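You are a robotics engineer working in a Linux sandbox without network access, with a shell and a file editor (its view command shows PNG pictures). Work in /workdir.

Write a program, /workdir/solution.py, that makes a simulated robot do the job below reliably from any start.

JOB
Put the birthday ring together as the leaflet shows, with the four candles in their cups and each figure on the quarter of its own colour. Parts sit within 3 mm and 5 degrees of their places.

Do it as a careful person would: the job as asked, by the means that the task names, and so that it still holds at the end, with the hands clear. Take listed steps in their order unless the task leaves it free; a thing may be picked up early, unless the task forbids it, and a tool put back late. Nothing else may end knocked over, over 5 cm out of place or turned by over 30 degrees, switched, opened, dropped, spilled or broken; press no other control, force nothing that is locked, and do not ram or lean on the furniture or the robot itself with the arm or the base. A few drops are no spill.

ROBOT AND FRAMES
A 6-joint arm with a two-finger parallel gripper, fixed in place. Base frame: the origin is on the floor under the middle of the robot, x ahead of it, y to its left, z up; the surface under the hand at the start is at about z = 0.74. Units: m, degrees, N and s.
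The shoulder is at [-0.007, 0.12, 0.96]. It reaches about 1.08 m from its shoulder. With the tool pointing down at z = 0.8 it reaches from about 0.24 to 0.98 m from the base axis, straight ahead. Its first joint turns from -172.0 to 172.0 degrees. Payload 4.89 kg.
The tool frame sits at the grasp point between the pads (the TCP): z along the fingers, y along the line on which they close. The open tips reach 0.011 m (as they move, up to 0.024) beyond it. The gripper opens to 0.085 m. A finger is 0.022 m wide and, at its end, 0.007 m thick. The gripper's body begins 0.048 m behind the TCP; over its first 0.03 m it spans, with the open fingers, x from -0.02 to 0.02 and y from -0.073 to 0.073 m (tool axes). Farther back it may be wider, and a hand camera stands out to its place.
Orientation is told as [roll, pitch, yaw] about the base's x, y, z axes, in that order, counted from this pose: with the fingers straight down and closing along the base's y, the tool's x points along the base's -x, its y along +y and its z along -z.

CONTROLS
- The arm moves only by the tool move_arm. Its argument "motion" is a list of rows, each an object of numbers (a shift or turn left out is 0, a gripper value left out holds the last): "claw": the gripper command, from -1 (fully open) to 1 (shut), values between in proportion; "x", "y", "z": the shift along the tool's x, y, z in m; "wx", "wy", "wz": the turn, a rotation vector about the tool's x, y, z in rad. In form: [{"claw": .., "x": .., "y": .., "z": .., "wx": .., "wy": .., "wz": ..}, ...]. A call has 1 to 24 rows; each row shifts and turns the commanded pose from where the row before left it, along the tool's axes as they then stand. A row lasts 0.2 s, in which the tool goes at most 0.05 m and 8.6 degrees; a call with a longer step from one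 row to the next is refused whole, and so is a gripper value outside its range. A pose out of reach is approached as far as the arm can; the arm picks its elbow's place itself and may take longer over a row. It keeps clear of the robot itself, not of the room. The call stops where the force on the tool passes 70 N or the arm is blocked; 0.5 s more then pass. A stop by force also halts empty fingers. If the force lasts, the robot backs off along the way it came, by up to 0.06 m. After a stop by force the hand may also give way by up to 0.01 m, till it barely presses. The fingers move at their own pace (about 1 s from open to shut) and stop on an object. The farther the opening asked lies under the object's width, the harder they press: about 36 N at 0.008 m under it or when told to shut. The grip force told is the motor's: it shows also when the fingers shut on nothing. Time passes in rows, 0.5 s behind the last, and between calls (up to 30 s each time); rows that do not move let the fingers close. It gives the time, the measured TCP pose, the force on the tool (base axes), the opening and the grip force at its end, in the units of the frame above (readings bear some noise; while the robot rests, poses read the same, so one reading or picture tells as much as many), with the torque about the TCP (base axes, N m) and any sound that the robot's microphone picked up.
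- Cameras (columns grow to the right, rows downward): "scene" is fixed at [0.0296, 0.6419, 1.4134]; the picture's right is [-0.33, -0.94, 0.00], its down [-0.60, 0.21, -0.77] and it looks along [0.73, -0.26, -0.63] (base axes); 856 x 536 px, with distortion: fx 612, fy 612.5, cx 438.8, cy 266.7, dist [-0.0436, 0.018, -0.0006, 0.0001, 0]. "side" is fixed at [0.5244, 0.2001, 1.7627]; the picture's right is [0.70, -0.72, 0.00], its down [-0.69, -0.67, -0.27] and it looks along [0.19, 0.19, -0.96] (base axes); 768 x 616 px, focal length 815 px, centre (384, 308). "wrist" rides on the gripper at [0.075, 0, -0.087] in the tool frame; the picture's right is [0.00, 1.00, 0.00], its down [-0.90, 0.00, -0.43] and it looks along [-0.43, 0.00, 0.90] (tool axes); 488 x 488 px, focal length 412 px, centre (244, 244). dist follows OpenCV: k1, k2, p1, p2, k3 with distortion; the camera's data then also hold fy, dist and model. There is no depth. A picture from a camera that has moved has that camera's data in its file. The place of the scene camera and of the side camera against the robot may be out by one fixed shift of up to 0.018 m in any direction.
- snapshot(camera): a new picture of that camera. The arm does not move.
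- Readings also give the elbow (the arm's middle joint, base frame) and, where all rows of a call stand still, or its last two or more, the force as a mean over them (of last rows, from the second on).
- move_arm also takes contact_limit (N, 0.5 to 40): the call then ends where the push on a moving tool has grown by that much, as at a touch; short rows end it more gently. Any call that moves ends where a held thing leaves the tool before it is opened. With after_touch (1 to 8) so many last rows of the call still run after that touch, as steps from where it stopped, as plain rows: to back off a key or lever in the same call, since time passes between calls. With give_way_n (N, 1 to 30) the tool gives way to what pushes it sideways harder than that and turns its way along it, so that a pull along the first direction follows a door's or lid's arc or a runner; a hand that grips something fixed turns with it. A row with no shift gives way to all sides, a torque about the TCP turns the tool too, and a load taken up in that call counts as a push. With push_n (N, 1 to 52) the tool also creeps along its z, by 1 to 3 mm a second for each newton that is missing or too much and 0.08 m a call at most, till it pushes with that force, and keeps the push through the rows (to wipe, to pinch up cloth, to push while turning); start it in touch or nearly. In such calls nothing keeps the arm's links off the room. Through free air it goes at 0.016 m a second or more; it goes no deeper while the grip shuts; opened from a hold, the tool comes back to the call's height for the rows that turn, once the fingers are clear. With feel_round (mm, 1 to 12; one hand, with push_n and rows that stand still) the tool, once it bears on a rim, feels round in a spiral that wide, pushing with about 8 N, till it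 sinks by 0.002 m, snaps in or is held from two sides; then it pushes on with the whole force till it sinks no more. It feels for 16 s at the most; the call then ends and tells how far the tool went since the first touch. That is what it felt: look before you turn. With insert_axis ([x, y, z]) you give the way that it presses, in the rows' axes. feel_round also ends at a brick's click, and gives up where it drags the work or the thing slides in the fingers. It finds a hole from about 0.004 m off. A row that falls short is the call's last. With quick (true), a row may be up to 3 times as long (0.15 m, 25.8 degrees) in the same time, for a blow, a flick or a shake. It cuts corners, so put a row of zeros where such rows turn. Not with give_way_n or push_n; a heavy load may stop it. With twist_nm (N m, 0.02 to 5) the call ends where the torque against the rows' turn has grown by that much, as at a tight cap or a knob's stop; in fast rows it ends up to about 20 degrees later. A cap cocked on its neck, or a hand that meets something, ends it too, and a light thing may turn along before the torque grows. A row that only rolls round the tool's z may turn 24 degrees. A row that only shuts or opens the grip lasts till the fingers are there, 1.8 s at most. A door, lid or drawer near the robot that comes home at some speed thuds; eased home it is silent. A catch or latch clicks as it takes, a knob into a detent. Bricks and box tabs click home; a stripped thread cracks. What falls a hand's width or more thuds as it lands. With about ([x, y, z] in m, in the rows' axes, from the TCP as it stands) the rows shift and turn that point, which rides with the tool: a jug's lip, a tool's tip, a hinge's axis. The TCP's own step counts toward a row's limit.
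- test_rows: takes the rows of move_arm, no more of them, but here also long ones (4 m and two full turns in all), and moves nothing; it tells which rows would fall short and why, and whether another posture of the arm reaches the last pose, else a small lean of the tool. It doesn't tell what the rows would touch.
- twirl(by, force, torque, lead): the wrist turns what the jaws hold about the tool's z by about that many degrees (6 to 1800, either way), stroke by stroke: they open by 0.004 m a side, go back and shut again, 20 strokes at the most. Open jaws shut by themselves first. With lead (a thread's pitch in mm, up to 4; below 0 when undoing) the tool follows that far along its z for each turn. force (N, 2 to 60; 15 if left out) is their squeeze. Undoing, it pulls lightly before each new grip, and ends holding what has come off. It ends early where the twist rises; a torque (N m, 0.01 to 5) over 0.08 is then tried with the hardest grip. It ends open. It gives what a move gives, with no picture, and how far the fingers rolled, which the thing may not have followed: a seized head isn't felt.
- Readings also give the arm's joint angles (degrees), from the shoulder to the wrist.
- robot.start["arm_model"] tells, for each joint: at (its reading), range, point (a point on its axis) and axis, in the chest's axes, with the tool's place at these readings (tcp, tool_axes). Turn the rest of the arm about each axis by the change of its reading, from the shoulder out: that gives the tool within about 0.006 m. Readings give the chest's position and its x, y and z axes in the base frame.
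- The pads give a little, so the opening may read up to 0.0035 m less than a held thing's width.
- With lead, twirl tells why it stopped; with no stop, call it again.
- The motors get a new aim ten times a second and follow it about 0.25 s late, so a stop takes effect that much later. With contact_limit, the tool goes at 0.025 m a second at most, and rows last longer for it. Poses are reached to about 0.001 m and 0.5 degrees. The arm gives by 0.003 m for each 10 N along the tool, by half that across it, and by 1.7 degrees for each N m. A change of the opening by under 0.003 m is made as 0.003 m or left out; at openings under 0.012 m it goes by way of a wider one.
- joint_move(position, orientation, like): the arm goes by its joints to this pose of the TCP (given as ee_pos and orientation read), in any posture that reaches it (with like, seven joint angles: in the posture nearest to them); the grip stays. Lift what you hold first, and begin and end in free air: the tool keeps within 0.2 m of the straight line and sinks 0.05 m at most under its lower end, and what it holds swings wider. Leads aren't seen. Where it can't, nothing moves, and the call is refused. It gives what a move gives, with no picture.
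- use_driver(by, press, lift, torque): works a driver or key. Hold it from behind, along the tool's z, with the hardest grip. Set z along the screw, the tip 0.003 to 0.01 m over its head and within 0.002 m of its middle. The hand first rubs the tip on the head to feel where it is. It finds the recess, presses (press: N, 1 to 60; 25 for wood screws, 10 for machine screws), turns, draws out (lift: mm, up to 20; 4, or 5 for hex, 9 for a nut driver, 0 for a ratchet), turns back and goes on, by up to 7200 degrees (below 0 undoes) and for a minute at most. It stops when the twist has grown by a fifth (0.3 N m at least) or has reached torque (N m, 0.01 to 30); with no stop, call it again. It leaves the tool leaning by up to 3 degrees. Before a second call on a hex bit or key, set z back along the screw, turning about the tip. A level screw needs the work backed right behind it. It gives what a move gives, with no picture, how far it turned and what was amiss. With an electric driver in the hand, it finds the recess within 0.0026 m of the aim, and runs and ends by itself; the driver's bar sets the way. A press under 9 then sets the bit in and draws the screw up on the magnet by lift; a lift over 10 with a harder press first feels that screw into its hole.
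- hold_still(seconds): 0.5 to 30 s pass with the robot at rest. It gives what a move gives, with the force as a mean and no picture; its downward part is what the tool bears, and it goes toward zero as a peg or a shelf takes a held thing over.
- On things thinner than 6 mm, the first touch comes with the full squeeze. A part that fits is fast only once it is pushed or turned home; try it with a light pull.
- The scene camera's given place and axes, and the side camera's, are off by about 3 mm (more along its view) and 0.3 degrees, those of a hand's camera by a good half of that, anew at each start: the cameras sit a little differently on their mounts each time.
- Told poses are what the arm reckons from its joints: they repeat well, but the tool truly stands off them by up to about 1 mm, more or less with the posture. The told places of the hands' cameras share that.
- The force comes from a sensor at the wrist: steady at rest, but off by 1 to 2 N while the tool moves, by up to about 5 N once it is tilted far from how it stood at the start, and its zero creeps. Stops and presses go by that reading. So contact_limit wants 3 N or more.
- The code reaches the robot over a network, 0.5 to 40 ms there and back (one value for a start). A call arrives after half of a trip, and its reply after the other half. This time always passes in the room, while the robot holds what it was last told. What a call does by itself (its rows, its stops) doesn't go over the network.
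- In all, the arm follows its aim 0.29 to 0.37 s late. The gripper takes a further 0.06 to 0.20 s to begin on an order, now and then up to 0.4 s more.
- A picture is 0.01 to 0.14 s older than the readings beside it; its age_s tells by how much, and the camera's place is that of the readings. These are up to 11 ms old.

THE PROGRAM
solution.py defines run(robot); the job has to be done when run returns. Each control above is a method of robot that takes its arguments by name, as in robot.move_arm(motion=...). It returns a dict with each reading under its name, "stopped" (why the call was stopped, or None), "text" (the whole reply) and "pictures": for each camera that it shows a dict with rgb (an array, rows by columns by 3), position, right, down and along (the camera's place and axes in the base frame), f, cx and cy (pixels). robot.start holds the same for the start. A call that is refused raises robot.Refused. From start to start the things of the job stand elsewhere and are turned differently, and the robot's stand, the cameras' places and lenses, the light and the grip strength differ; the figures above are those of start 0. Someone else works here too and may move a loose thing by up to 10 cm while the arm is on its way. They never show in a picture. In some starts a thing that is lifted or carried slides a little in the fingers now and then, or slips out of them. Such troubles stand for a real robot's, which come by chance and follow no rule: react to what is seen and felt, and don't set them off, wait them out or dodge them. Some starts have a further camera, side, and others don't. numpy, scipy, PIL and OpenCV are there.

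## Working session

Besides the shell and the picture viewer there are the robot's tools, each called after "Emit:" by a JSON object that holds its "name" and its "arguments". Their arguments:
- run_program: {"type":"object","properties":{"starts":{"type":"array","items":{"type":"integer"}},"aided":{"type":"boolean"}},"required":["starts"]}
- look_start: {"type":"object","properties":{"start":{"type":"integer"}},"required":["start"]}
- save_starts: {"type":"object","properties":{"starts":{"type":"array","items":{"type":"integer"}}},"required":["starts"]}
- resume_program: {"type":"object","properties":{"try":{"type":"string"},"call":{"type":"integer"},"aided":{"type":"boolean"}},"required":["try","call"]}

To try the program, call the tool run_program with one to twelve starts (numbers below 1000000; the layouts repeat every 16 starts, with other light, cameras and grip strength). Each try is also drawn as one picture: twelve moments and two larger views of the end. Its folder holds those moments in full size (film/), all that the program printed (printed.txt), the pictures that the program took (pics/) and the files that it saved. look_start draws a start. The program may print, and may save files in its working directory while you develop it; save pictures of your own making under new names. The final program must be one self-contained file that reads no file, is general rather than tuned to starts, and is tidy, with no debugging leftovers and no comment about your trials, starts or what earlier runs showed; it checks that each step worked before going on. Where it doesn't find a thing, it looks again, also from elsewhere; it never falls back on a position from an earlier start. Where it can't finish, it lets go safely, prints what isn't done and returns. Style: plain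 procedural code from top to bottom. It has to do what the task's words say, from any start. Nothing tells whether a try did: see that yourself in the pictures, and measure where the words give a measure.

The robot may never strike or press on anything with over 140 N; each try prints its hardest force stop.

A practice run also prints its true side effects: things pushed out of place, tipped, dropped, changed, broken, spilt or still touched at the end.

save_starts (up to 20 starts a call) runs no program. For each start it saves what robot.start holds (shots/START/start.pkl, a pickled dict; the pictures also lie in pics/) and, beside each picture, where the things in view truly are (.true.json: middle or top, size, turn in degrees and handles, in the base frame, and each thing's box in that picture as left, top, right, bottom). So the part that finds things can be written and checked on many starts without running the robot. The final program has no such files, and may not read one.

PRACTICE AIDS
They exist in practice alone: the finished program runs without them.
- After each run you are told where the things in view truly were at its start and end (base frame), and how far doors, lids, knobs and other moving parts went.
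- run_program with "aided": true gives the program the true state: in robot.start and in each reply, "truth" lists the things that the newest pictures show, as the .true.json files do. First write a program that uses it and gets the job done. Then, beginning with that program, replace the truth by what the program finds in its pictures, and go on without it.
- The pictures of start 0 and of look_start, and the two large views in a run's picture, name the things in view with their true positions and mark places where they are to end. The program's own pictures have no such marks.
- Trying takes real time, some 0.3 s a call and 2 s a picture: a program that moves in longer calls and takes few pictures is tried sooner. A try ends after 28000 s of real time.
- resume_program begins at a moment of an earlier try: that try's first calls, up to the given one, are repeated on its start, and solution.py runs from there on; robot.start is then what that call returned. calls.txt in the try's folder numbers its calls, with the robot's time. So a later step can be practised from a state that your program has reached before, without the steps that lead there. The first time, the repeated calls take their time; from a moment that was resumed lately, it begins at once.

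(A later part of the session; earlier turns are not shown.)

```bash
cd /workdir && cat src/i_job.py
```

```text
# ---------------------------------------------------------------- picking up

def choose_part(robot, step):
    """The loose part to take for a step, its grip, and whether that grip can bring it to its seat."""
    seat = seat_for(step)
    loose = [part for part in standing_parts() if suits(part, step) and not part.get("step")]
    if not loose:
        survey(robot, wide=True)
        raise Trouble("there was no part in sight for %s" % step_name(step))
    for part in loose:
        if not (part.get("sunk") or part["kind"] == "quarter" and tilt_of(part["R"]) < 0.5):
            examine(robot, part)
            loose = [part] if choose_grip(part, None)[1] is not None else loose
            break
    for target in (seat, None):
        (cost, grip), part = min(((choose_grip(part, target), part) for part in loose), key=lambda pair: pair[0][0])
        if grip is not None:
            log("STEP", step, pose_text(part), "cost %.2f" % cost, grip, target is not None, "seat", seat["p"].round(4), "time", world["time"], round(time.process_time()))  # DEV
            return part, grip, target is not None
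    raise lose(part, "cannot be gripped where it lies")


def pick_up(robot, part, grip):
    width = width_of(part)
    for _ in range(3):
        p, R = grip_pose(part, grip)
        above = look_from(robot, p - 0.065 * R[:, 2], R, max(0.06, width + FINGER_ROOM))
        if not refit(part, [above]):
            raise lose(part, "is not where it was")
        if np.linalg.norm(grip_pose(part, grip)[0] - p) < 0.005:
            break
    p, R = grip_pose(part, grip)
    move_to(robot, p - 0.04 * R[:, 2], R, width + FINGER_ROOM)
    world["failed_grips"].append((middle_of(part), grip))
    if feel_to(robot, p, R, 5, 0.004) and np.linalg.norm(world["at"] - p) > 0.002:
        raise lose(part, "was not free for the fingers")
    close = take_picture(robot)
    if not refit(part, [above, close], 2.0):
        raise lose(part, "is not between the fingers")
    miss = world["at"] - grip_pose(part, grip)[0]
    if np.linalg.norm(miss[:2]) > 0.0009:
        move_to(robot, world["aim"][0] - miss * [1, 1, 0], R)
    in_hand = relative(dict(part, sunk=False), world["at"], world["axes"])
    set_opening(robot, width - 0.008)
    if abs(world["opening"] - width) > 0.004:
        set_opening(robot, width + FINGER_ROOM)
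        raise lose(part, "did not come between the fingers")
    world["failed_grips"].pop()
    if part.get("sunk"):
        part["home"] = dict(p=part["p"], R=part["R"])
    world.update(held=part, held_width=world["opening"], in_hand=in_hand, gripped=in_hand["R"], misses=0)
    log("  gripped", (to_base(in_hand, SHAPES[part["kind"]]["foot"]) * 1000).round(2), world["opening"])  # DEV
    way = UP if lies(part) or part["kind"] == "quarter" else part["R"][:, 2]
    feel_to(robot, world["aim"][0] + 0.034 * way, R, 25, 0.004)


def measure_in_hand(view):
    """Measures how the part sits in the fingers; says whether it has slid in them."""
    views, before = [seen_from_tool(view)], world["in_hand"]
    kept, slid, slid_share = dict(before), before, 0.0
    freedom = [1.5, 1.5, 0.2, 0, 0.3, 2] if before["kind"] == "quarter" else [0.5, 1.2, 0.2, 0.7, 0.5, 0.7]
    kept_share = fit_part(kept, views, freedom, spans=(10, 8, 6, 4, 3, 2, 2)[0 if before["kind"] == "candle" else 2:])
    down = -UP @ world["axes"]
    for sink, tip in ((0, 0), (6, 0), (0, 8), (0, -8), (12, 0), (-6, 0), (0, 18), (0, -18), (20, 0)):
        trial = carried_to(before, sink * MM * down, turn([0, math.radians(tip), 0]))
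        share = fit_part(trial, views, [4, 1.5, 5, 1.5, 5, 2], spans=(14, 10, 7, 5, 3, 2, 2))
        if share > slid_share + 0.05 and trial["seen"] > 0.5 * kept["seen"]:
            slid, slid_share = trial, share
        if max(kept_share, slid_share) > 0.72:
            break
    skin = SHAPES[before["kind"]]["skin"]
    apart = np.linalg.norm(project(views[0], to_base(slid, skin)) - project(views[0], to_base(before, skin)), axis=1)
    has_slid = slid_share > max(0.55, kept_share + 0.15) and apart.mean() > 3.5
    foot = SHAPES[before["kind"]]["foot"]  # DEV
    log("  in hand", name_of(kept), "kept %.2f seen %d" % (kept_share, kept["seen"]), (to_base(kept, foot) * 1000).round(2), np.degrees(turn_vector(kept["R"] @ before["R"].T)).round(2), truth_error(carried_to(kept, *tool_of(view))), "| free %.2f" % slid_share, (to_base(slid, foot) * 1000).round(2), np.degrees(turn_vector(slid["R"] @ before["R"].T)).round(2), "apart %.1f" % apart.mean(), "SLID" * int(has_slid))  # DEV
    if max(kept_share, slid_share) < 0.35:
        raise Trouble("the %s is not seen in the fingers" % name_of(before))
    world["in_hand"] = slid if has_slid else kept
    return has_slid


def gauge_by_touch(robot, R):
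    """Feels on the mat how far a turned part stands out of the fingers, which one picture tells only roughly."""
    in_hand = world["in_hand"]
    foot = SHAPES[in_hand["kind"]]["foot"]
    p = place_for(in_hand, dict(p=world["site"]["p"] - foot, R=np.eye(3)), R)
    if clearance(p, R, world["opening"], standing_parts()) < 0.006:
        p = place_for(in_hand, dict(p=free_spot() - foot, R=np.eye(3)), R)
    travel(robot, raised(p + 0.03 * UP, R, 0.0), R)
    touched = feel_to(robot, p - 0.012 * UP, R, 3.5, 0.0015)
    ray = middle_of(in_hand) - CAMERA_AT
    felt = carried_to(in_hand, touched * ray * (p[2] - world["at"][2]) / (R @ ray)[2], np.eye(3))
    straight = dict(felt, R=world["gripped"], p=to_base(felt, foot) - world["gripped"] @ foot)
    move_to(robot, p + 0.035 * UP, R)
    view = take_picture(robot)
    shares = [fit_part(part, [seen_from_tool(view)], [2, 1.2, 0.2, 1, 1.5, 1], spans=(10, 7, 5, 3, 2, 2))
              for part in (straight, felt)]
    world["in_hand"] = felt if shares[1] > shares[0] + 0.1 else straight
    log("  gauged", shares, (to_base(world["in_hand"], foot) * 1000).round(2), truth_error(carried_to(world["in_hand"], *tool_of(view))))  # DEV


# ---------------------------------------------------------------- setting in

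def setting_pose(seat):
    """The tool's pose that puts the part in the hand into this seat."""
    cost, yaw = best_setting(world["in_hand"], seat, standing_parts())
    if cost == math.inf:
        world["misses"] = MOST_MISSES
        raise Trouble("the %s cannot be set in as it is held" % name_of(world["held"]))
    return tool_for(world["in_hand"], seat, yaw)


def looking_place(seat, p, R, end=45):
    """A place for the TCP from which the part is seen against the bare mat, and its seat beside it.

    For a quarter, end tells which of its joints is to be seen: 45 for the socket, 135 for the tail.
    """
    in_hand = world["in_hand"]
    if placed(STEPS[0]) is None:
        place = p + 0.05 * UP
    elif in_hand["kind"] == "quarter":
        place = to_base(seat, RING_MIDDLE * heading(end)) - 0.085 * seat["R"][:, 1] - 0.04 * R[:, 0]
        place[2] = p[2] + 0.06
    else:
        ray = R @ unit(middle_of(in_hand) - CAMERA_AT)
        place = placed(STEPS[0])["p"] - R @ middle_of(in_hand) - 0.05 * ray
        place[2] = p[2] + 0.036
    for _ in range(12):
        if clearance(place, R, world["opening"], standing_parts(), in_hand) > 0.014:
            break
        place = place + 0.01 * UP
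    return raised(place, R, 0.0)


def line_up(robot, seat, R):
    """Brings the part exactly over its seat. The motors leave out tiny steps, so each goes by a short detour."""
    for attempt in range(7):
        miss = (world["at"] - place_for(world["in_hand"], seat, world["axes"])) * [1, 1, 0]
        twist = turn_vector(world["axes"] @ R.T)[2] if world["in_hand"]["kind"] == "quarter" else 0.0
        log("  line", (miss[:2] * 1000).round(2), round(math.degrees(twist), 2))  # DEV
        if np.linalg.norm(miss) < 0.00035 and abs(twist) < math.radians(0.2):
            return
        p, Q = world["aim"][0] - 0.8 * miss, turn(-0.8 * twist * UP) @ world["aim"][1]
        detour = about_z(math.copysign(2.0, twist)) if abs(twist) > math.radians(0.12) else np.eye(3)
        send(robot, [(p + 0.004 * heading(45 + 110 * attempt), detour @ Q), (p, Q)])


def depth_of(part):
    """How far a part goes down from its first touch till it is home."""
    if part["kind"] == "quarter":
        return RING_HEIGHT
    return (CUP_RIM - CANDLE_SEAT) * (part["kind"] == "candle") - SHAPES[part["kind"]]["foot"][2]


def press_home(robot, seat):
    """Lowers the part into its seat by feel; says whether it went home."""
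    home = place_for(world["in_hand"], seat, world["axes"])[2]
    quarter = world["in_hand"]["kind"] == "quarter"
    for limit in (4, 7 if quarter else 10):
        feel_to(robot, np.append(world["aim"][0][:2], home - 0.012), world["aim"][1], limit, 0.0013)
        log("SET", name_of(world["held"]), limit, "left", ((world["at"] - place_for(world["in_hand"], seat, world["axes"])) * 1000).round(2), "F", world["force"])  # DEV
        if world["at"][2] - home < 0.0012:
            return True
    if world["at"][2] - home > 0.004 and (world["misses"] > 1 or not quarter):
        begun = world["at"][2] - home < depth_of(world["held"]) - 0.002
        move_to(robot, *world["aim"], push_n=10, feel_round=1.5 if begun else 3,
                insert_axis=[float(v) for v in -UP @ world["axes"]])
        log("FELT left", ((world["at"][2] - home) * 1000).round(2))  # DEV
    return world["at"][2] - home < 0.003


def let_go(robot):
    """Opens the fingers a little and draws the hand back."""
    part = world["held"]
    part.update(carried_to(world["in_hand"], world["at"], world["axes"]), home=part.get("home"))
    world["held"] = None
    set_opening(robot, world["held_width"] + 0.014)
    draw_back(robot)


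def draw_back(robot):
    p, R = world["aim"]
    back = p - 0.065 * R[:, 2]
    send(robot, path_between(p, R, back, R, 0.015)[1:] + [(back, R)])


def set_in(robot, step):
    part = world["held"]
    depth = depth_of(part)
    p, R = setting_pose(seat_for(step))
    ends = (135, 45) if step == STEPS[3] else (45,)
    views = [look_from(robot, looking_place(seat_for(step), p, R, end), R) for end in ends]
    has_slid = measure_in_hand(views[-1])
    follow_ring(views)
    if part["kind"] != "quarter" and (has_slid or world["misses"] > 0):
        gauge_by_touch(robot, setting_pose(seat_for(step))[1])
    p, R = setting_pose(seat_for(step))
    travel(robot, p + (depth + 0.018) * UP, R)
    if feel_to(robot, p + (depth + 0.0035) * UP, R, 4, 0.003):
        raise Trouble("the %s touched something over its seat" % name_of(part))
    views.append(take_picture(robot))
    follow_ring(views)
    if part["kind"] == "candle":
        refit(placed(("cup", step[1])), views, 0.4)
    seat = seat_for(step)
    if step == STEPS[3]:  # DEV
        log("SET chord %.2f" % (1000 * (level_distance(to_base(placed(STEPS[2]), RING_MIDDLE * heading(135)), to_base(placed(STEPS[0]), RING_MIDDLE * heading(45))) - RING_MIDDLE * 2 ** 0.5)), [round(wrapped(bearing(placed(STEPS[k])["R"][:, 0]) - bearing(placed(STEPS[0])["R"][:, 0]) - 90 * k), 2) for k in (1, 2)])  # DEV
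    line_up(robot, seat, tool_for(world["in_hand"], seat, angles_of(R)[2])[1])
    if not press_home(robot, seat):
        raise Trouble("the %s did not go home" % name_of(part))
    let_go(robot)
    views = [take_picture(robot)]
    if step in STEPS[1:4]:
        views += look_round(robot, seat["p"], ((-35, 0), (35, 0)), 0.3)
    follow_ring(views)
    if not seen_in_seat(part, seat_for(step), views):
        raise lose(part, "does not sit home")
    part["step"] = step


# ---------------------------------------------------------------- putting a part aside

def free_spot():
    """A roomy place on the mat, well within reach and clear of the ring's site."""
    spots = []
    for reach in np.arange(0.42, 0.76, 0.03):
        for angle in world["bearing"] + np.arange(-48, 49, 4):
            spot = reach * heading(angle) + world["table"] * UP
            room = min(room_for_ring(spot, standing_parts()) + RING_OUTER,
                       level_distance(spot, world["site"]["p"]) - RING_OUTER)
            spots.append((0.05 * abs(reach - 0.58) + 0.02 * level_distance(spot, world["at"]) - min(room, 0.13), tuple(spot)))
    return np.array(min(spots)[1])


def laying_pose(target):
    """A tool pose that lays the part in the hand on a free spot, so that it can be taken up for the target."""
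    in_hand, spot = world["in_hand"], free_spot()
    rests = [0.0] if in_hand["kind"] == "quarter" else [tilt for tilt, _ in resting_poses(in_hand["kind"])]
    choices = []
    for lean in range(-60, 61, 2):
        tilt = tilt_of(tool_axes(0, lean) @ in_hand["R"])
        cost = min(0.3 * abs(tilt - rest) + 0.05 * rest for rest in rests) + 0.01 * abs(lean)
        choices += [(cost + 0.003 * abs(turned), bearing(spot) + turned, lean) for turned in range(-150, 181, 30)]
    best = (math.inf, None)
    for cost, yaw, lean in sorted(choices):
        if cost + 1.5 >= best[0]:
            break
        R = tool_axes(yaw, lean)
        laid = carried_to(in_hand, np.zeros(3), R)
        p = spot - middle_of(laid) * [1, 1, 0] - to_base(laid, SHAPES[laid["kind"]]["skin"])[:, 2].min() * UP
        cost += pose_cost(p, R, in_hand, standing_parts())
        if cost < best[0]:
            cost += min(3.0, choose_grip(carried_to(in_hand, p, R), target)[0])
            best = min(best, (cost, (p, R)), key=lambda pair: pair[0])
    return best[1]


def put_aside(robot, target=None):
    """Puts the part in the hand back into its hole in the board, or else lays it on the mat."""
    part, home = world["held"], world["held"].get("home")
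    if home is not None and best_setting(world["in_hand"], home, standing_parts())[0] < math.inf:
        part["home"] = None
        p, R = setting_pose(home)
        travel(robot, p + 0.03 * UP, R)
        feel_to(robot, p + 0.018 * UP, R, 4, 0.003)
        line_up(robot, home, R)
        if not press_home(robot, home):
            raise Trouble("the %s did not go back into its hole" % name_of(part))
    else:
        pose = laying_pose(target)
        if pose is None:
            raise Trouble("there is no place to lay the %s" % name_of(part))
        travel(robot, pose[0] + 0.03 * UP, pose[1])
        feel_to(robot, pose[0] - 0.008 * UP, pose[1], 4, 0.002)
    let_go(robot)
    part["lost"] = True


# ---------------------------------------------------------------- the job

MOST_MISSES, MOST_TROUBLES, MOST_SECONDS = 4, 12, 1900


def back_off(robot):
    """Takes the hand into free air after something went wrong."""
    if world["held"] is None:
        draw_back(robot)
    else:
        world["misses"] += 1
        feel_to(robot, world["aim"][0] + 0.035 * UP, world["aim"][1], 25, 0.004)


def next_step():
    return next((step for step in STEPS if placed(step) is None), None)


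def carry_on(robot):
    """Does the next thing that is to be done; says whether the ring is finished."""
    if any(part.get("lost") for part in standing_parts()) or world["site"] is None and not all_found():
        search(robot)
    step, red = next_step(), quarter_of("red")
    if step is None:
        return inspect_ring(robot)
    if world["held"] is not None:
        if suits(world["held"], step) and world["misses"] < MOST_MISSES:
            set_in(robot, step)
        else:
            put_aside(robot)
    elif red is not None and lies_flat(red) and world["calibrations"] < 1 + (step != STEPS[0]):
        calibrate_camera(robot, red)
    else:
        if red is not None and step == STEPS[0]:
            world["site"] = choose_site()
        part, grip, direct = choose_part(robot, step)
        pick_up(robot, part, grip)
        if not direct:
            put_aside(robot, seat_for(step))
    return False


def leave(robot):
    """Puts down what is still in the hand, and raises the hand clear of the work."""
    for _ in range(3):
        try:
            if world["held"] is not None:
                put_aside(robot)
            yaw = bearing(world["at"])
            travel(robot, 0.42 * heading(yaw) + (world["table"] + 0.3) * UP, tool_axes(yaw), FULL_OPENING)
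            return
        except (Trouble, robot.Refused) as trouble:
            print("On leaving: %s." % trouble)


def run(robot):
    world.update(mount=np.zeros(6), gains=np.ones(3, np.float32), table=0.74, bias=np.zeros(3), offsets=[],
                 boards=[], leaflet=None, parts=[], held=None, site=None, calibrations=0, failed_grips=[])
    measure_arm(robot.start)
    take_readings(robot.start)
    world["aim"] = (world["at"], world["axes"])
    world["bearing"] = work_bearing(robot.start["pictures"]["scene"])
    world["map_corner"] = 0.75 * heading(world["bearing"])[:2] - CELL * CELLS / 2
    survey(robot)
    troubles, troubled, finished = [], False, False
    while not finished and troubles.count(next_step()) < MOST_TROUBLES and world["time"] < MOST_SECONDS:
        try:
            if troubled:
                troubled = False
                back_off(robot)
            finished = carry_on(robot)
        except (Trouble, robot.Refused) as trouble:
            print("Trouble: %s." % trouble)
            log("TROUBLE", trouble, world["time"])  # DEV
            troubles.append(next_step())
            troubled = True
    leave(robot)
    undone = [step_name(step) for step in STEPS if placed(step) is None]
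    print("The ring is finished." if finished else "Not done: %s." % (", ".join(undone) or "the last check"))
```

```bash
cd /workdir && cat src/g_look.py src/d_find.py
```

```text
# ---------------------------------------------------------------- looking around

ALL_SMALL_PARTS = ["cup"] * 4 + list(FIGURE_OF.values()) + ["candle"] * 4


def work_bearing(picture):
    """In which direction the work lies, by the coloured patches that the fixed camera sees on the mat."""
    view = make_view(picture, FULL_OPENING)
    centre = view["told_at"] + view["told_axes"][2] * (world["table"] - view["told_at"][2]) / view["told_axes"][2, 2]
    world["map_corner"] = centre[:2] - CELL * CELLS / 2
    balance_colours([view])
    mat = (from_above(view, colour_map(view, "mat"), 0.0) > 0.5).astype(np.uint8)
    mat = hull_of(cv2.morphologyEx(mat, cv2.MORPH_OPEN, disc(0.03)))
    bearings = []
    for colour in ("green", "red", "blue"):
        _, peak, _, cell = cv2.minMaxLoc(cv2.GaussianBlur(from_above(view, colour_map(view, colour), 0.03), (0, 0), 8) * mat)
        if peak > 0.25:
            bearings.append(bearing(place_of(cell)))
    world["gains"] = np.ones(3, np.float32)
    return float(np.median(bearings)) if bearings else bearing(centre)


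def look_from(robot, p, R, opening=None):
    """A view from this pose, with the fingers at this opening if they are empty."""
    travel(robot, p, R, opening if world["held"] is None else None)
    return take_picture(robot)


def sweep(robot, wide):
    """Pictures of the whole work area, from three arcs over it."""
    views = []
    half = 52 if wide else 39
    for reach, lean, count, way in ((0.5, 0, 4, 1), (0.72, 0, 7, -1), (0.76, 15, 7, 1)):
        for angle in world["bearing"] + way * np.linspace(-half, half, count + wide * 3):
            p = (reach - 0.06 * wide) * heading(angle) + (world["table"] + 0.27) * UP
            views.append(look_from(robot, p, tool_axes(angle, lean), FULL_OPENING))
    return views


def look_round(robot, point, turns, distance=0.22):
    """Pictures of a point from several sides; turns are (yaw from the robot's side, lean)."""
    views = []
    for turned, lean in turns:
        for extra_lean, farther in ((0, 0), (0, 0.05), (15, 0), (15, 0.05), (30, 0.05), (30, 0.12)):
            R = turn(heading(bearing(point) - 90) * math.radians(extra_lean)) @ tool_axes(bearing(point) + turned, lean)
            p = point - R @ (CAMERA_AT + (distance + farther) * CAMERA_ALONG)
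            if reachable(p, R) and clearance(p, R, FULL_OPENING, standing_parts(), load()) > 0.015:
                views.append(look_from(robot, p, R, FULL_OPENING))
                break
    return views


def others_than(*parts):
    return [other for other in standing_parts() if not any(other is part for part in parts)]


def forget(part):
    world["parts"] = [other for other in world["parts"] if other is not part]


def refit(part, views, shift=4.0):
    """Measures a standing part again, expecting it within shift mm; says whether it is still there."""
    trial = dict(part)
    spans = (14, 10, 7, 5, 3, 2) if shift > 2 else (5, 3, 2, 2)
    if part["kind"] == "quarter" and tilt_of(part["R"]) < 0.5:
        freedom = [shift, shift, 0, 0, 0, shift]
    elif part.get("sunk"):
        freedom = [shift, shift, 0, 0, 0, 0]
    else:
        freedom = [shift, shift, 1, 3, 3, 2 * shift]
    share = fit_part(trial, views, freedom, others_than(part), spans)
    log("  refit", pose_text(trial), "share %.2f seen %d" % (share, trial["seen"]), "moved", ((middle_of(trial) - middle_of(part)) * 1000).round(2), truth_error(trial))  # DEV
    if share > 0.5 and trial["seen"] > 40:
        part.update(trial)
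        return True
    return False


def quarter_of(colour):
    return next((part for part in world["parts"] if part["kind"] == "quarter" and part["colour"] == colour), None)


def missing_small_parts():
    missing = list(ALL_SMALL_PARTS)
    for part in world["parts"]:
        if part["kind"] in missing:
            missing.remove(part["kind"])
    return missing


def add_part(part):
    """Notes a part that was found; if it stands level, at exactly the height of what it stands on."""
    if tilt_of(part["R"]) < 0.5 and (part["kind"] == "quarter" or part.get("sunk")):
        tops = top_under(to_base(part, SHAPES[part["kind"]]["skin"]))
        top = min([world["table"], *tops], key=lambda top: abs(top - part["p"][2]))
        if abs(top - part["p"][2]) < 0.006:
            part["p"] = np.append(part["p"][:2], top)
    world["parts"].append(part)


def find_ring(views):
    """Finds the ring again as one piece with all that it carries, wherever it may have been pushed."""
    members = [part for part in standing_parts() if part.get("step")]
    quarters = [part for part in members if part["kind"] == "quarter"]
    near = nearest_views(views, new_part("cup", "yellow", quarters[0]["p"], np.eye(3))) if quarters else []
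    best, best_share = members, 0.45
    for k, quarter in enumerate(quarters[:1] + quarters):
        if not near or best_share > 0.7:
            break
        found = find_quarter(views, quarter["colour"], []) if k else quarter
        if found is not None:
            trials = [dict(member) for member in members]
            move_along(trials, quarter, dict(p=np.append(found["p"][:2], world["table"]), R=about_z(bearing(found["R"][:, 0]))))
            share = fit_part(trials[0], near, [6, 6, 0, 0, 0, 8], others_than(*members), (14, 10, 7, 5, 3, 2), trials[1:])
            log("  find ring", k, "%.2f" % share, truth_error(trials[0]))  # DEV
            if share > best_share:
                best, best_share = trials, share
    for member, trial in zip(members, best):
        member.update(trial)


def find_missing(views, steps):
    """Looks for the missing parts of these steps in their seats, and for missing quarters anywhere."""
    for step in steps:
        kind, colour = step[0], COLOUR_OF.get(step[0], step[1])
        if quarter_of(colour) is not None if kind == "quarter" else kind not in missing_small_parts():
            continue
        seat = seat_for(step)
        if seat is not None and placed(step) is None:
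            part = new_part(kind, colour, seat["p"], seat["R"])
            if seen_in_seat(part, seat, nearest_views(views, part)):
                world["parts"].append(dict(part, step=step))
                continue
        part = find_quarter(views, colour, standing_parts()) if kind == "quarter" else None
        if part is not None:
            add_part(part)


def take_stock(views):
    """Forgets the parts that these views do not find in their places, and looks for all that are missing."""
    find_missing(views, STEPS[:4])
    find_ring(views)
    for part in standing_parts():
        near = nearest_views(views, part)
        if near and len(visible_contour(near[0], part, others_than(part))[0]) > 40:
            if not (refit(part, near, 1.0) or refit(part, near)):
                forget(part)
    find_missing(views, STEPS[:4])
    review()
    find_missing(views, STEPS[4:])
    for part in find_small_parts(views, missing_small_parts(), standing_parts()):
        add_part(part)
    for part in world["parts"]:  # DEV
        log(" stock", pose_text(part), part.get("sunk"), part.get("step"), "%.2f" % part.get("share", 0), truth_error(part))  # DEV
    for view in views:
        view["maps"].clear()


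def survey(robot, wide=False):
    """Looks over the whole work area."""
    views = sweep(robot, wide)
    if len(world["boards"]) < 2 or world["leaflet"] is None:
        balance_colours(views)
        map_table(views)
        log("boards", world["boards"], world["leaflet"])  # DEV
    take_stock(views)
    world["survey"] = views


def all_found():
    return len(world["parts"]) == len(STEPS)


def search(robot):
    """Looks for lost parts: round the places where they were last known, then over the whole table."""
    for part in [part for part in world["parts"] if part.get("lost")]:
        part["lost"] = False
        if not part.get("step"):
            forget(part)
        spot = np.append((part["p"] if part.get("step") else middle_of(part))[:2], world["table"] + 0.02)
        take_stock(look_round(robot, spot, ((0, 0), (-70, 15), (70, 15), (0, -20)), 0.3))
    for wide in (False, True):
        if not all_found():
            survey(robot, wide)


def examine(robot, part):
    """Looks closely, from several sides, at a part that does not stand in a hole."""
    views = look_round(robot, middle_of(part), ((0, 0), (-75, 15), (75, 15)), 0.2)
    others = others_than(part)
    share = fit_part(part, views, [5, 5, 4, 8, 8, 8], others, (12, 8, 5, 3, 2, 2)) if views else 0.0
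    if part["kind"] != "quarter":
        better = identify([part["kind"]], middle_of(part), views, others)
        if better is not None and better["share"] > share - 0.05 * better.get("sunk", False):
            part.update(dict(sunk=False), **better)
            share = better["share"]
    log("  examined", pose_text(part), "%.2f" % share, truth_error(part))  # DEV
    if share < 0.45:
        raise lose(part, "is not where it was")


def calibrate_camera(robot, quarter):
    """Finds how the hand camera sits on its mount, by looking at one quarter from all sides."""
    turns = ((-140, 0), (-90, 20), (-40, -20), (0, 0), (40, 20), (90, -20), (140, 0))
    views = look_round(robot, middle_of(quarter), turns, 0.2)
    trial, mount = dict(quarter), world["mount"]
    share = fit_part(trial, views, [5, 5, 0, 0, 0, 5], others_than(quarter), spans=(14, 10, 8, 5, 3, 2, 2),
                     mount_freedom=[2, 2, 2, 0.2, 0.2, 0.2])
    log("calibrated", len(views), share, (world["mount"][:3] * 1000).round(2), np.degrees(world["mount"][3:]).round(3), truth_error(trial))  # DEV
    if share < 0.7:
        world["mount"] = mount
        raise lose(quarter, "is not where it was")
    quarter.update(trial)
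    world["calibrations"] += 1
    for part in others_than(quarter):
        refit(part, nearest_views(world["survey"], part))

# ---------------------------------------------------------------- the table from above

CELL, CELLS = 0.003, 440


def cell_of(points):
    """Column and row on the map of the table."""
    return (np.asarray(points)[..., :2] - world["map_corner"]) / CELL


def place_of(cell, height=0.0):
    return np.append(world["map_corner"] + np.asarray(cell, float) * CELL, world["table"] + height)


def from_above(view, image, height):
    """An image of the view laid onto the level plane at this height over the table."""
    eye, axes = camera_of(view)
    lens = np.array([[view["f"], 0, view["centre"][0]], [0, view["f"], view["centre"][1]], [0, 0, 1]])
    plane = lens @ axes @ np.stack([[CELL, 0, 0], [0, CELL, 0], place_of((0, 0), height) - eye], axis=1)
    warped = cv2.warpPerspective(image, plane, (CELLS, CELLS), flags=cv2.INTER_LINEAR | cv2.WARP_INVERSE_MAP)
    steps = np.arange(CELLS, dtype=np.float32)
    return warped * (plane[2, 0] * steps + (plane[2, 1] * steps + plane[2, 2])[:, None] > 0.02)


def colour_level(views, colour, height, hidden=None):
    """How much each cell at this height looks like the colour over all views, and how many views show it."""
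    total, count = np.zeros((2, CELLS, CELLS), np.float32)
    for i, view in enumerate(views):
        shown = 1.0 - finger_mask(view).astype(np.float32)
        if hidden is not None:
            shown *= 1 - hidden[i]
        total += from_above(view, colour_map(view, colour) * shown, height)
        count += from_above(view, shown, height)
    return total / np.maximum(count, 0.7), count


def disc(radius):
    size = 2 * round(radius / CELL) + 1
    return cv2.getStructuringElement(cv2.MORPH_ELLIPSE, (size, size))


def largest_patch(mask):
    labels, count = ndimage.label(mask)
    return labels == 1 + np.argmax(np.bincount(labels.ravel(), minlength=2)[1:])


def hull_of(mask):
    hull = np.zeros(mask.shape, np.uint8)
    if mask.any():
        cv2.fillConvexPoly(hull, cv2.convexHull(cv2.findNonZero(mask.astype(np.uint8))), 1)
    return hull > 0


def balance_colours(views):
    """Takes the camera's colour cast out, by the cutting mat."""
    rgb = np.concatenate([view["rgb"][::4, ::4].reshape(-1, 3) for view in views]).astype(np.float32)
    hue, saturation, value = cv2.cvtColor(rgb[None] / 255, cv2.COLOR_RGB2HSV)[0].T
    mat = rgb[(hue > 110) & (hue < 210) & (saturation > 0.12) & (value > 0.15)]
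    if len(mat) > 1000:
        world["gains"] = (MAT_TINT / np.median(mat / mat[:, 1:2], axis=0)).astype(np.float32)
    for view in views:
        view["maps"].clear()


def rectangle(x0, x1, y0, y1):
    return np.array([(x0, y0, 0), (x1, y0, 0), (x1, y1, 0), (x0, y1, 0)], float)


def best_match(evidence, layers, angles):
    """Where and how turned a pattern fits the evidence best: score, cell and angle.

    The pattern is painted from layers of (polygon, value); its positive and its negative area count alike.
    """
    half = int(max(np.linalg.norm(polygon, axis=1).max() for polygon, _ in layers) / CELL) + 2
    left, top, width, height = cv2.boundingRect((evidence > 0.2).astype(np.uint8))
    best = (-1.0, (0, 0), 0.0)
    if width == 0:
        return best
    padded = cv2.copyMakeBorder(evidence.astype(np.float32), half, half, half, half, cv2.BORDER_CONSTANT)
    window = padded[top:top + height + 2 * half, left:left + width + 2 * half]
    for angle in angles:
        pattern = np.zeros((2 * half + 1, 2 * half + 1), np.float32)
        for polygon, value in layers:
            corners = (polygon @ about_z(angle).T)[:, :2] / CELL + half
            cv2.fillPoly(pattern, [np.round(corners * 8).astype(np.int32)], float(value), shift=3)
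        pattern /= np.where(pattern > 0, np.sum(pattern > 0), np.sum(pattern < 0)).astype(np.float32)
        _, score, _, cell = cv2.minMaxLoc(cv2.matchTemplate(window, pattern, cv2.TM_CCORR))
        if score > best[0]:
            best = (score, (cell[0] + left, cell[1] + top), angle)
    return best


def ground_height(points, margin=0.0):
    """Height of the table, the boards and the leaflet under points, their edges grown by margin."""
    height = np.zeros(points.shape[:-1])
    for centre, axes in world["boards"]:
        on_board = np.abs((points - centre) @ axes[:, :2]).max(axis=-1) < BOARD_HALF + margin
        height = np.where(on_board, BOARD_HEIGHT, height)
    if world["leaflet"] is not None:
        local = (points - world["leaflet"][0]) @ world["leaflet"][1]
        rise = np.clip((local[..., 1] + margin) * LEAFLET_SLOPE, 0, LEAFLET_HEIGHT)
        height = np.maximum(height, rise * (np.abs(local[..., 0]) < LEAFLET_HALF + margin))
    return world["table"] + height


def top_under(points, margin=0.0):
    """The same with the quarters, on which a fallen part may lie as well."""
    height = ground_height(points, margin)
    for part in standing_parts():
        if part["kind"] == "quarter":
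            x, y, _ = np.moveaxis((points - part["p"]) @ part["R"], -1, 0)
            over = (np.abs(np.hypot(x, y) - RING_MIDDLE) < RING_OUTER - RING_MIDDLE + margin) & (y > np.abs(x) - margin)
            height = np.maximum(height, over * (middle_of(part)[2] + RING_HEIGHT / 2))
    return height


def map_table(views):
    """Finds the mat, the two boards and the leaflet."""
    mat, count = colour_level(views, "mat", 0.0)
    table = hull_of(largest_patch(cv2.morphologyEx((mat > 0.6).astype(np.uint8), cv2.MORPH_OPEN, disc(0.015))))
    white = colour_level(views, "white", 0.0)[0] - mat
    raised, raised_count = colour_level(views, "mat", BOARD_HEIGHT)
    wood = (1 - 2 * raised) * np.minimum(raised_count, 1) * table
    layers = [(rectangle(-s, s, -s, s), value) for s, value in
              ((BOARD_HALF + 0.028, -1), (BOARD_HALF + 0.006, 0), (BOARD_HALF - 0.004, 1), (0.08, 0))]
    places = np.dstack([*(np.mgrid[:CELLS, :CELLS][::-1] * CELL + world["map_corner"][:, None, None]), mat * 0])
    world.update(boards=[], leaflet=None)
    for _ in range(2):
        score, cell, angle = best_match(wood, layers, np.arange(0, 90, 1.5))
        if score > 1.0:
            world["boards"].append((place_of(cell), about_z(angle)))
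            wood[ground_height(places) > world["table"]] = 0
    white[ground_height(places, 0.02) > world["table"]] = 0
    layers = [(rectangle(-LEAFLET_HALF - 0.04, LEAFLET_HALF + 0.04, -0.018, 0.02), -1),
              (rectangle(-LEAFLET_HALF - 0.006, LEAFLET_HALF + 0.006, -0.003, 0.03), 0),
              (rectangle(-LEAFLET_HALF + 0.004, LEAFLET_HALF - 0.004, 0.003, 0.05), 1)]
    facing = bearing(place_of((CELLS / 2, CELLS / 2))) - 90
    score, cell, angle = best_match(white * cv2.dilate(table.astype(np.uint8), disc(0.03)), layers,
                                    facing + np.arange(-75, 76, 1.5))
    if score > 0.6:
        world["leaflet"] = (place_of(cell), about_z(angle))
    within_reach = np.linalg.norm(places[..., :2] - world["arm"]["foot"][:2], axis=2) < 1.06
    world["searched"] = table & within_reach & (ground_height(places) < world["table"] + 1.1 * BOARD_HEIGHT)
    world["on_table"] = ndimage.distance_transform_edt(table) * CELL


def leaflet_mask(view):
    mask = np.zeros(view["rgb"].shape[:2], np.uint8)
    if world["leaflet"] is not None:
        rises = np.linspace(0, LEAFLET_HEIGHT, 12)
        sheet = np.array([(x, z / LEAFLET_SLOPE, z) for x in np.linspace(-1, 1, 12) * LEAFLET_HALF for z in rises])
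        sheet = sheet @ world["leaflet"][1].T + world["leaflet"][0]
        eye, axes = camera_of(view)
        sheet = sheet[(sheet - eye) @ axes[2] > 0.05]
        if len(sheet) > 2:
            fill_hull(mask, project(view, sheet))
    return mask


# ---------------------------------------------------------------- finding the parts

def shows(view, part):
    """Whether the part's middle lies in the picture, and near enough to be measured."""
    pixel = project(view, middle_of(part))
    inside = np.all((pixel > 10) & (pixel < np.array(view["rgb"].shape[1::-1]) - 10))
    return bool(inside) and np.linalg.norm(middle_of(part) - view["told_at"]) < 0.55


def nearest_views(views, part, count=4):
    """The views that show the part best."""
    def worth(view):
        covered = sample(finger_mask(view), project(view, to_base(part, SHAPES[part["kind"]]["skin"][::7])), 1.0)
        return (1 - covered.mean()) / np.linalg.norm(middle_of(part) - view["told_at"])
    return sorted((view for view in views if shows(view, part)), key=worth, reverse=True)[:count]


def find_quarter(views, colour, others):
    shape = SHAPES["quarter"]
    middle = shape["middle"] * [1, 1, 0]
    outline = shape["corners"] - middle
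    around = np.array([r * heading(a) for r, way in ((RING_OUTER + 0.018, 1), (RING_INNER - 0.018, -1))
                       for a in np.linspace(30, 152, 20)[::way]]) - middle
    layers = [(around, -1), (outline, 1)]
    hidden = [leaflet_mask(view) for view in views]
    best, best_share = None, 0.45
    for height in (0.0, BOARD_HEIGHT):
        level, count = colour_level(views, colour, height + RING_HEIGHT, hidden)
        score, cell, angle = best_match(level * world["searched"], layers, np.arange(0, 360, 4))
        if score < 0.4:
            continue
        part = new_part("quarter", colour, place_of(cell, height) - about_z(angle) @ middle, about_z(angle))
        near = nearest_views(views, part)
        share = fit_part(part, near, [8, 8, 4, 0, 0, 6], others, spans=(8, 6, 4, 3, 2))
        for along, tilt in ((0, 8), (8, 0), (-8, 0), (16, 0), (-16, 0)):
            if share < 0.8:
                trial = dict(part, R=part["R"] @ about_z(along))
                trial_share = fit_part(trial, near, [8, 8, 6, tilt, tilt, 6], others, spans=(12, 10, 8, 6, 4, 3, 2))
                if trial_share > share + (0.1 if tilt else 0.03):
                    part, share = trial, trial_share
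        if share > best_share:
            best, best_share = part, share
            part["share"] = share
    return best


def resting_poses(kind):
    """The ways a turned part can lie on a level top: its tilt, and how high its seat point then is."""
    profile = SHAPES[kind]["profile"]
    hull = cv2.convexHull((profile / MM).astype(np.float32))[:, 0] * MM
    poses = []
    for a, b in zip(hull, np.roll(hull, -1, axis=0)):
        down = unit(np.array([b[1] - a[1], a[0] - b[0]]))
        if np.linalg.norm(b - a) > 0.007 and down[0] > -0.5 and down[1] > -0.95:
            poses.append((math.degrees(math.atan2(down[0], -down[1])), float(down @ a)))
    return poses


def body_likeness(part, views):
    """How much the pictures show the part's colour where it is supposed to be."""
    skin = SHAPES[part["kind"]]["skin"]
    if part["kind"] not in ("cup", "candle") or part.get("sunk"):
        skin = skin[skin[:, 2] >= (0.024 if part["kind"] == "toadstool" else 0.0)]
    points = to_base(part, skin[::2] * [0.8, 0.8, 1.0])
    total = count = 0.0
    for view in views:
        pixels = project(view, points)
        shown = 1 - sample(finger_mask(view), pixels, 1.0).astype(np.float32)
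        total += np.sum(sample(colour_map(view, part["colour"]), pixels) * shown)
        count += shown.sum()
    return total / max(count, 1.0)


def guesses_at(kind, spot, views):
    """The likeliest poses of a part of this kind whose body was seen at spot: upright first, then lying."""
    around = (0.04 if kind == "candle" else 0.015) * np.array([heading(a) for a in range(0, 360, 30)])
    tops = top_under(spot + np.vstack([0 * UP, around])).round(3)
    tops = list(dict.fromkeys(tops[tops < world["table"] + BOARD_HEIGHT + RING_HEIGHT + 0.002]))
    shifts = box_corners(np.arange(-0.016, 0.017, 0.004), np.arange(-0.016, 0.017, 0.004), (0,))
    for top, sunk in [(top, sunk) for sunk in (True, False) for top in tops if top > world["table"] or not sunk]:
        seat = np.array([spot[0], spot[1], top if sunk else top - SHAPES[kind]["foot"][2]])
        upright = [dict(new_part(kind, COLOUR_OF[kind], seat + shift, np.eye(3)), sunk=sunk) for shift in shifts]
        yield max(upright, key=lambda part: body_likeness(part, views) - 2 * level_distance(part["p"], seat))
    body = UP * {"cup": 0.0, "toadstool": 0.031}.get(kind, SHAPES[kind]["middle"][2] + 0.003)
    rests = [(tilt, top + height) for top in tops for tilt, height in resting_poses(kind)]
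    if kind == "candle":
        rests = [(90 + math.degrees((foot - tip) / 0.08), 0.8 * foot + 0.2 * tip + 0.0063) for foot in tops for tip in tops]
    lying = []
    for tilt, height in rests:
        for angle in range(0, 360, 15):
            R = about_z(angle) @ turn([0, math.radians(tilt), 0])
            for slide in ((-0.03, -0.015, 0, 0.015, 0.03) if kind == "candle" else (0,)):
                p = spot - R @ (body + slide * UP)
                lying.append(new_part(kind, COLOUR_OF[kind], [p[0], p[1], height], R))
    scores = np.array([body_likeness(part, views) for part in lying] + [0.0])
    for _ in range(6):
        best = int(np.argmax(scores))
        if scores[best] < 0.4:
            return
        scores[:-1][[part["R"][:, 2] @ lying[best]["R"][:, 2] > 0.85 for part in lying]] = 0
        yield lying[best]


def identify(kinds, spot, views, others):
    """The part, of one of these kinds, that best explains a patch of colour at spot; or None."""
    near = nearest_views(views, new_part("cup", "yellow", spot, np.eye(3)))
    best, best_share = None, 0.0
    guesses = [guesses_at(kind, spot, near) for kind in kinds]
    while near and guesses:
        for source in list(guesses):
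            part = next(source, None)
            if part is None:
                guesses.remove(source)
                continue
            freedom = [8, 8, 1.5, 0, 0, 0] if part.get("sunk") else [8, 8, 6, 10, 10, 10]
            share = fit_part(part, near, freedom, others, spans=(10, 7, 5, 3, 2))
            share *= ramp(body_likeness(part, near), 0.2, 0.55)
            if share > best_share + (0.08 if best is not None and best.get("sunk") and not part.get("sunk") else 0):
                best, best_share = part, share
        if best is not None and best.get("sunk") and best_share > 0.62:
            break
    if best_share < 0.42 or best["seen"] < 40:
        return None
    best["share"] = best_share
    return best


def overlapping(part, others):
    """Whether a turned part would stand in the same space as one of the others."""
    axis = to_base(part, np.linspace(*SHAPES[part["kind"]]["profile"][[0, -1], 1], 9)[:, None] * UP)
    for other in others:
        if other["kind"] != "quarter":
            theirs = to_base(other, np.linspace(*SHAPES[other["kind"]]["profile"][[0, -1], 1], 9)[:, None] * UP)
            if np.linalg.norm(axis[:, None] - theirs, axis=2).min() < 0.011:
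                return True
    return False


def find_small_parts(views, wanted, known):
    """Looks for the wanted kinds of turned parts, among what the known parts do not explain."""
    found, doubtful, wanted = [], [], list(wanted)
    for colour in ("red", "yellow", "green", "blue", "cream"):
        heights = (0.035, 0.055, 0.075, 0.09) if colour == "cream" else (0.024, 0.034, 0.046)
        searches = [heights, (0.021,), (0.01,), (0.03,)] if colour == "yellow" else [heights, (0.01,), (0.03,)]
        for heights in searches:
            if not any(COLOUR_OF[kind] == colour for kind in wanted):
                break
            hidden = []
            for view in views:
                mask = leaflet_mask(view)
                for part in known + found:
                    if part["colour"] == colour or part["kind"] == "cup":
                        mask = mask | part_mask(view, part, sunk_below(part))
                hidden.append(cv2.dilate(mask, np.ones((5, 5), np.uint8)))
            levels = [colour_level(views, colour, height, hidden) for height in heights]
            evidence = np.mean([level * ramp(count, -1, 2) for level, count in levels], axis=0) * world["searched"]
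            evidence = cv2.GaussianBlur(evidence, (0, 0), 1.2 if colour == "cream" else 2.2)
            for _ in range(7):
                kinds = sorted({kind for kind in wanted if COLOUR_OF[kind] == colour})
                _, peak, _, cell = cv2.minMaxLoc(evidence)
                if peak < 0.3 or not kinds:
                    break
                cv2.circle(evidence, cell, round(0.022 / CELL), 0, -1)
                part = identify(kinds, place_of(cell, np.mean(heights)), views, known + found)
                if part is not None and part["share"] < 0.68:
                    doubtful.append(part)
                elif part is not None and not overlapping(part, known + found):
                    found.append(part)
                    wanted.remove(part["kind"])
    for part in sorted(doubtful, key=lambda part: -part["share"]):
        if part["kind"] in wanted and not overlapping(part, known + found):
            found.append(part)
            wanted.remove(part["kind"])
    return found
```

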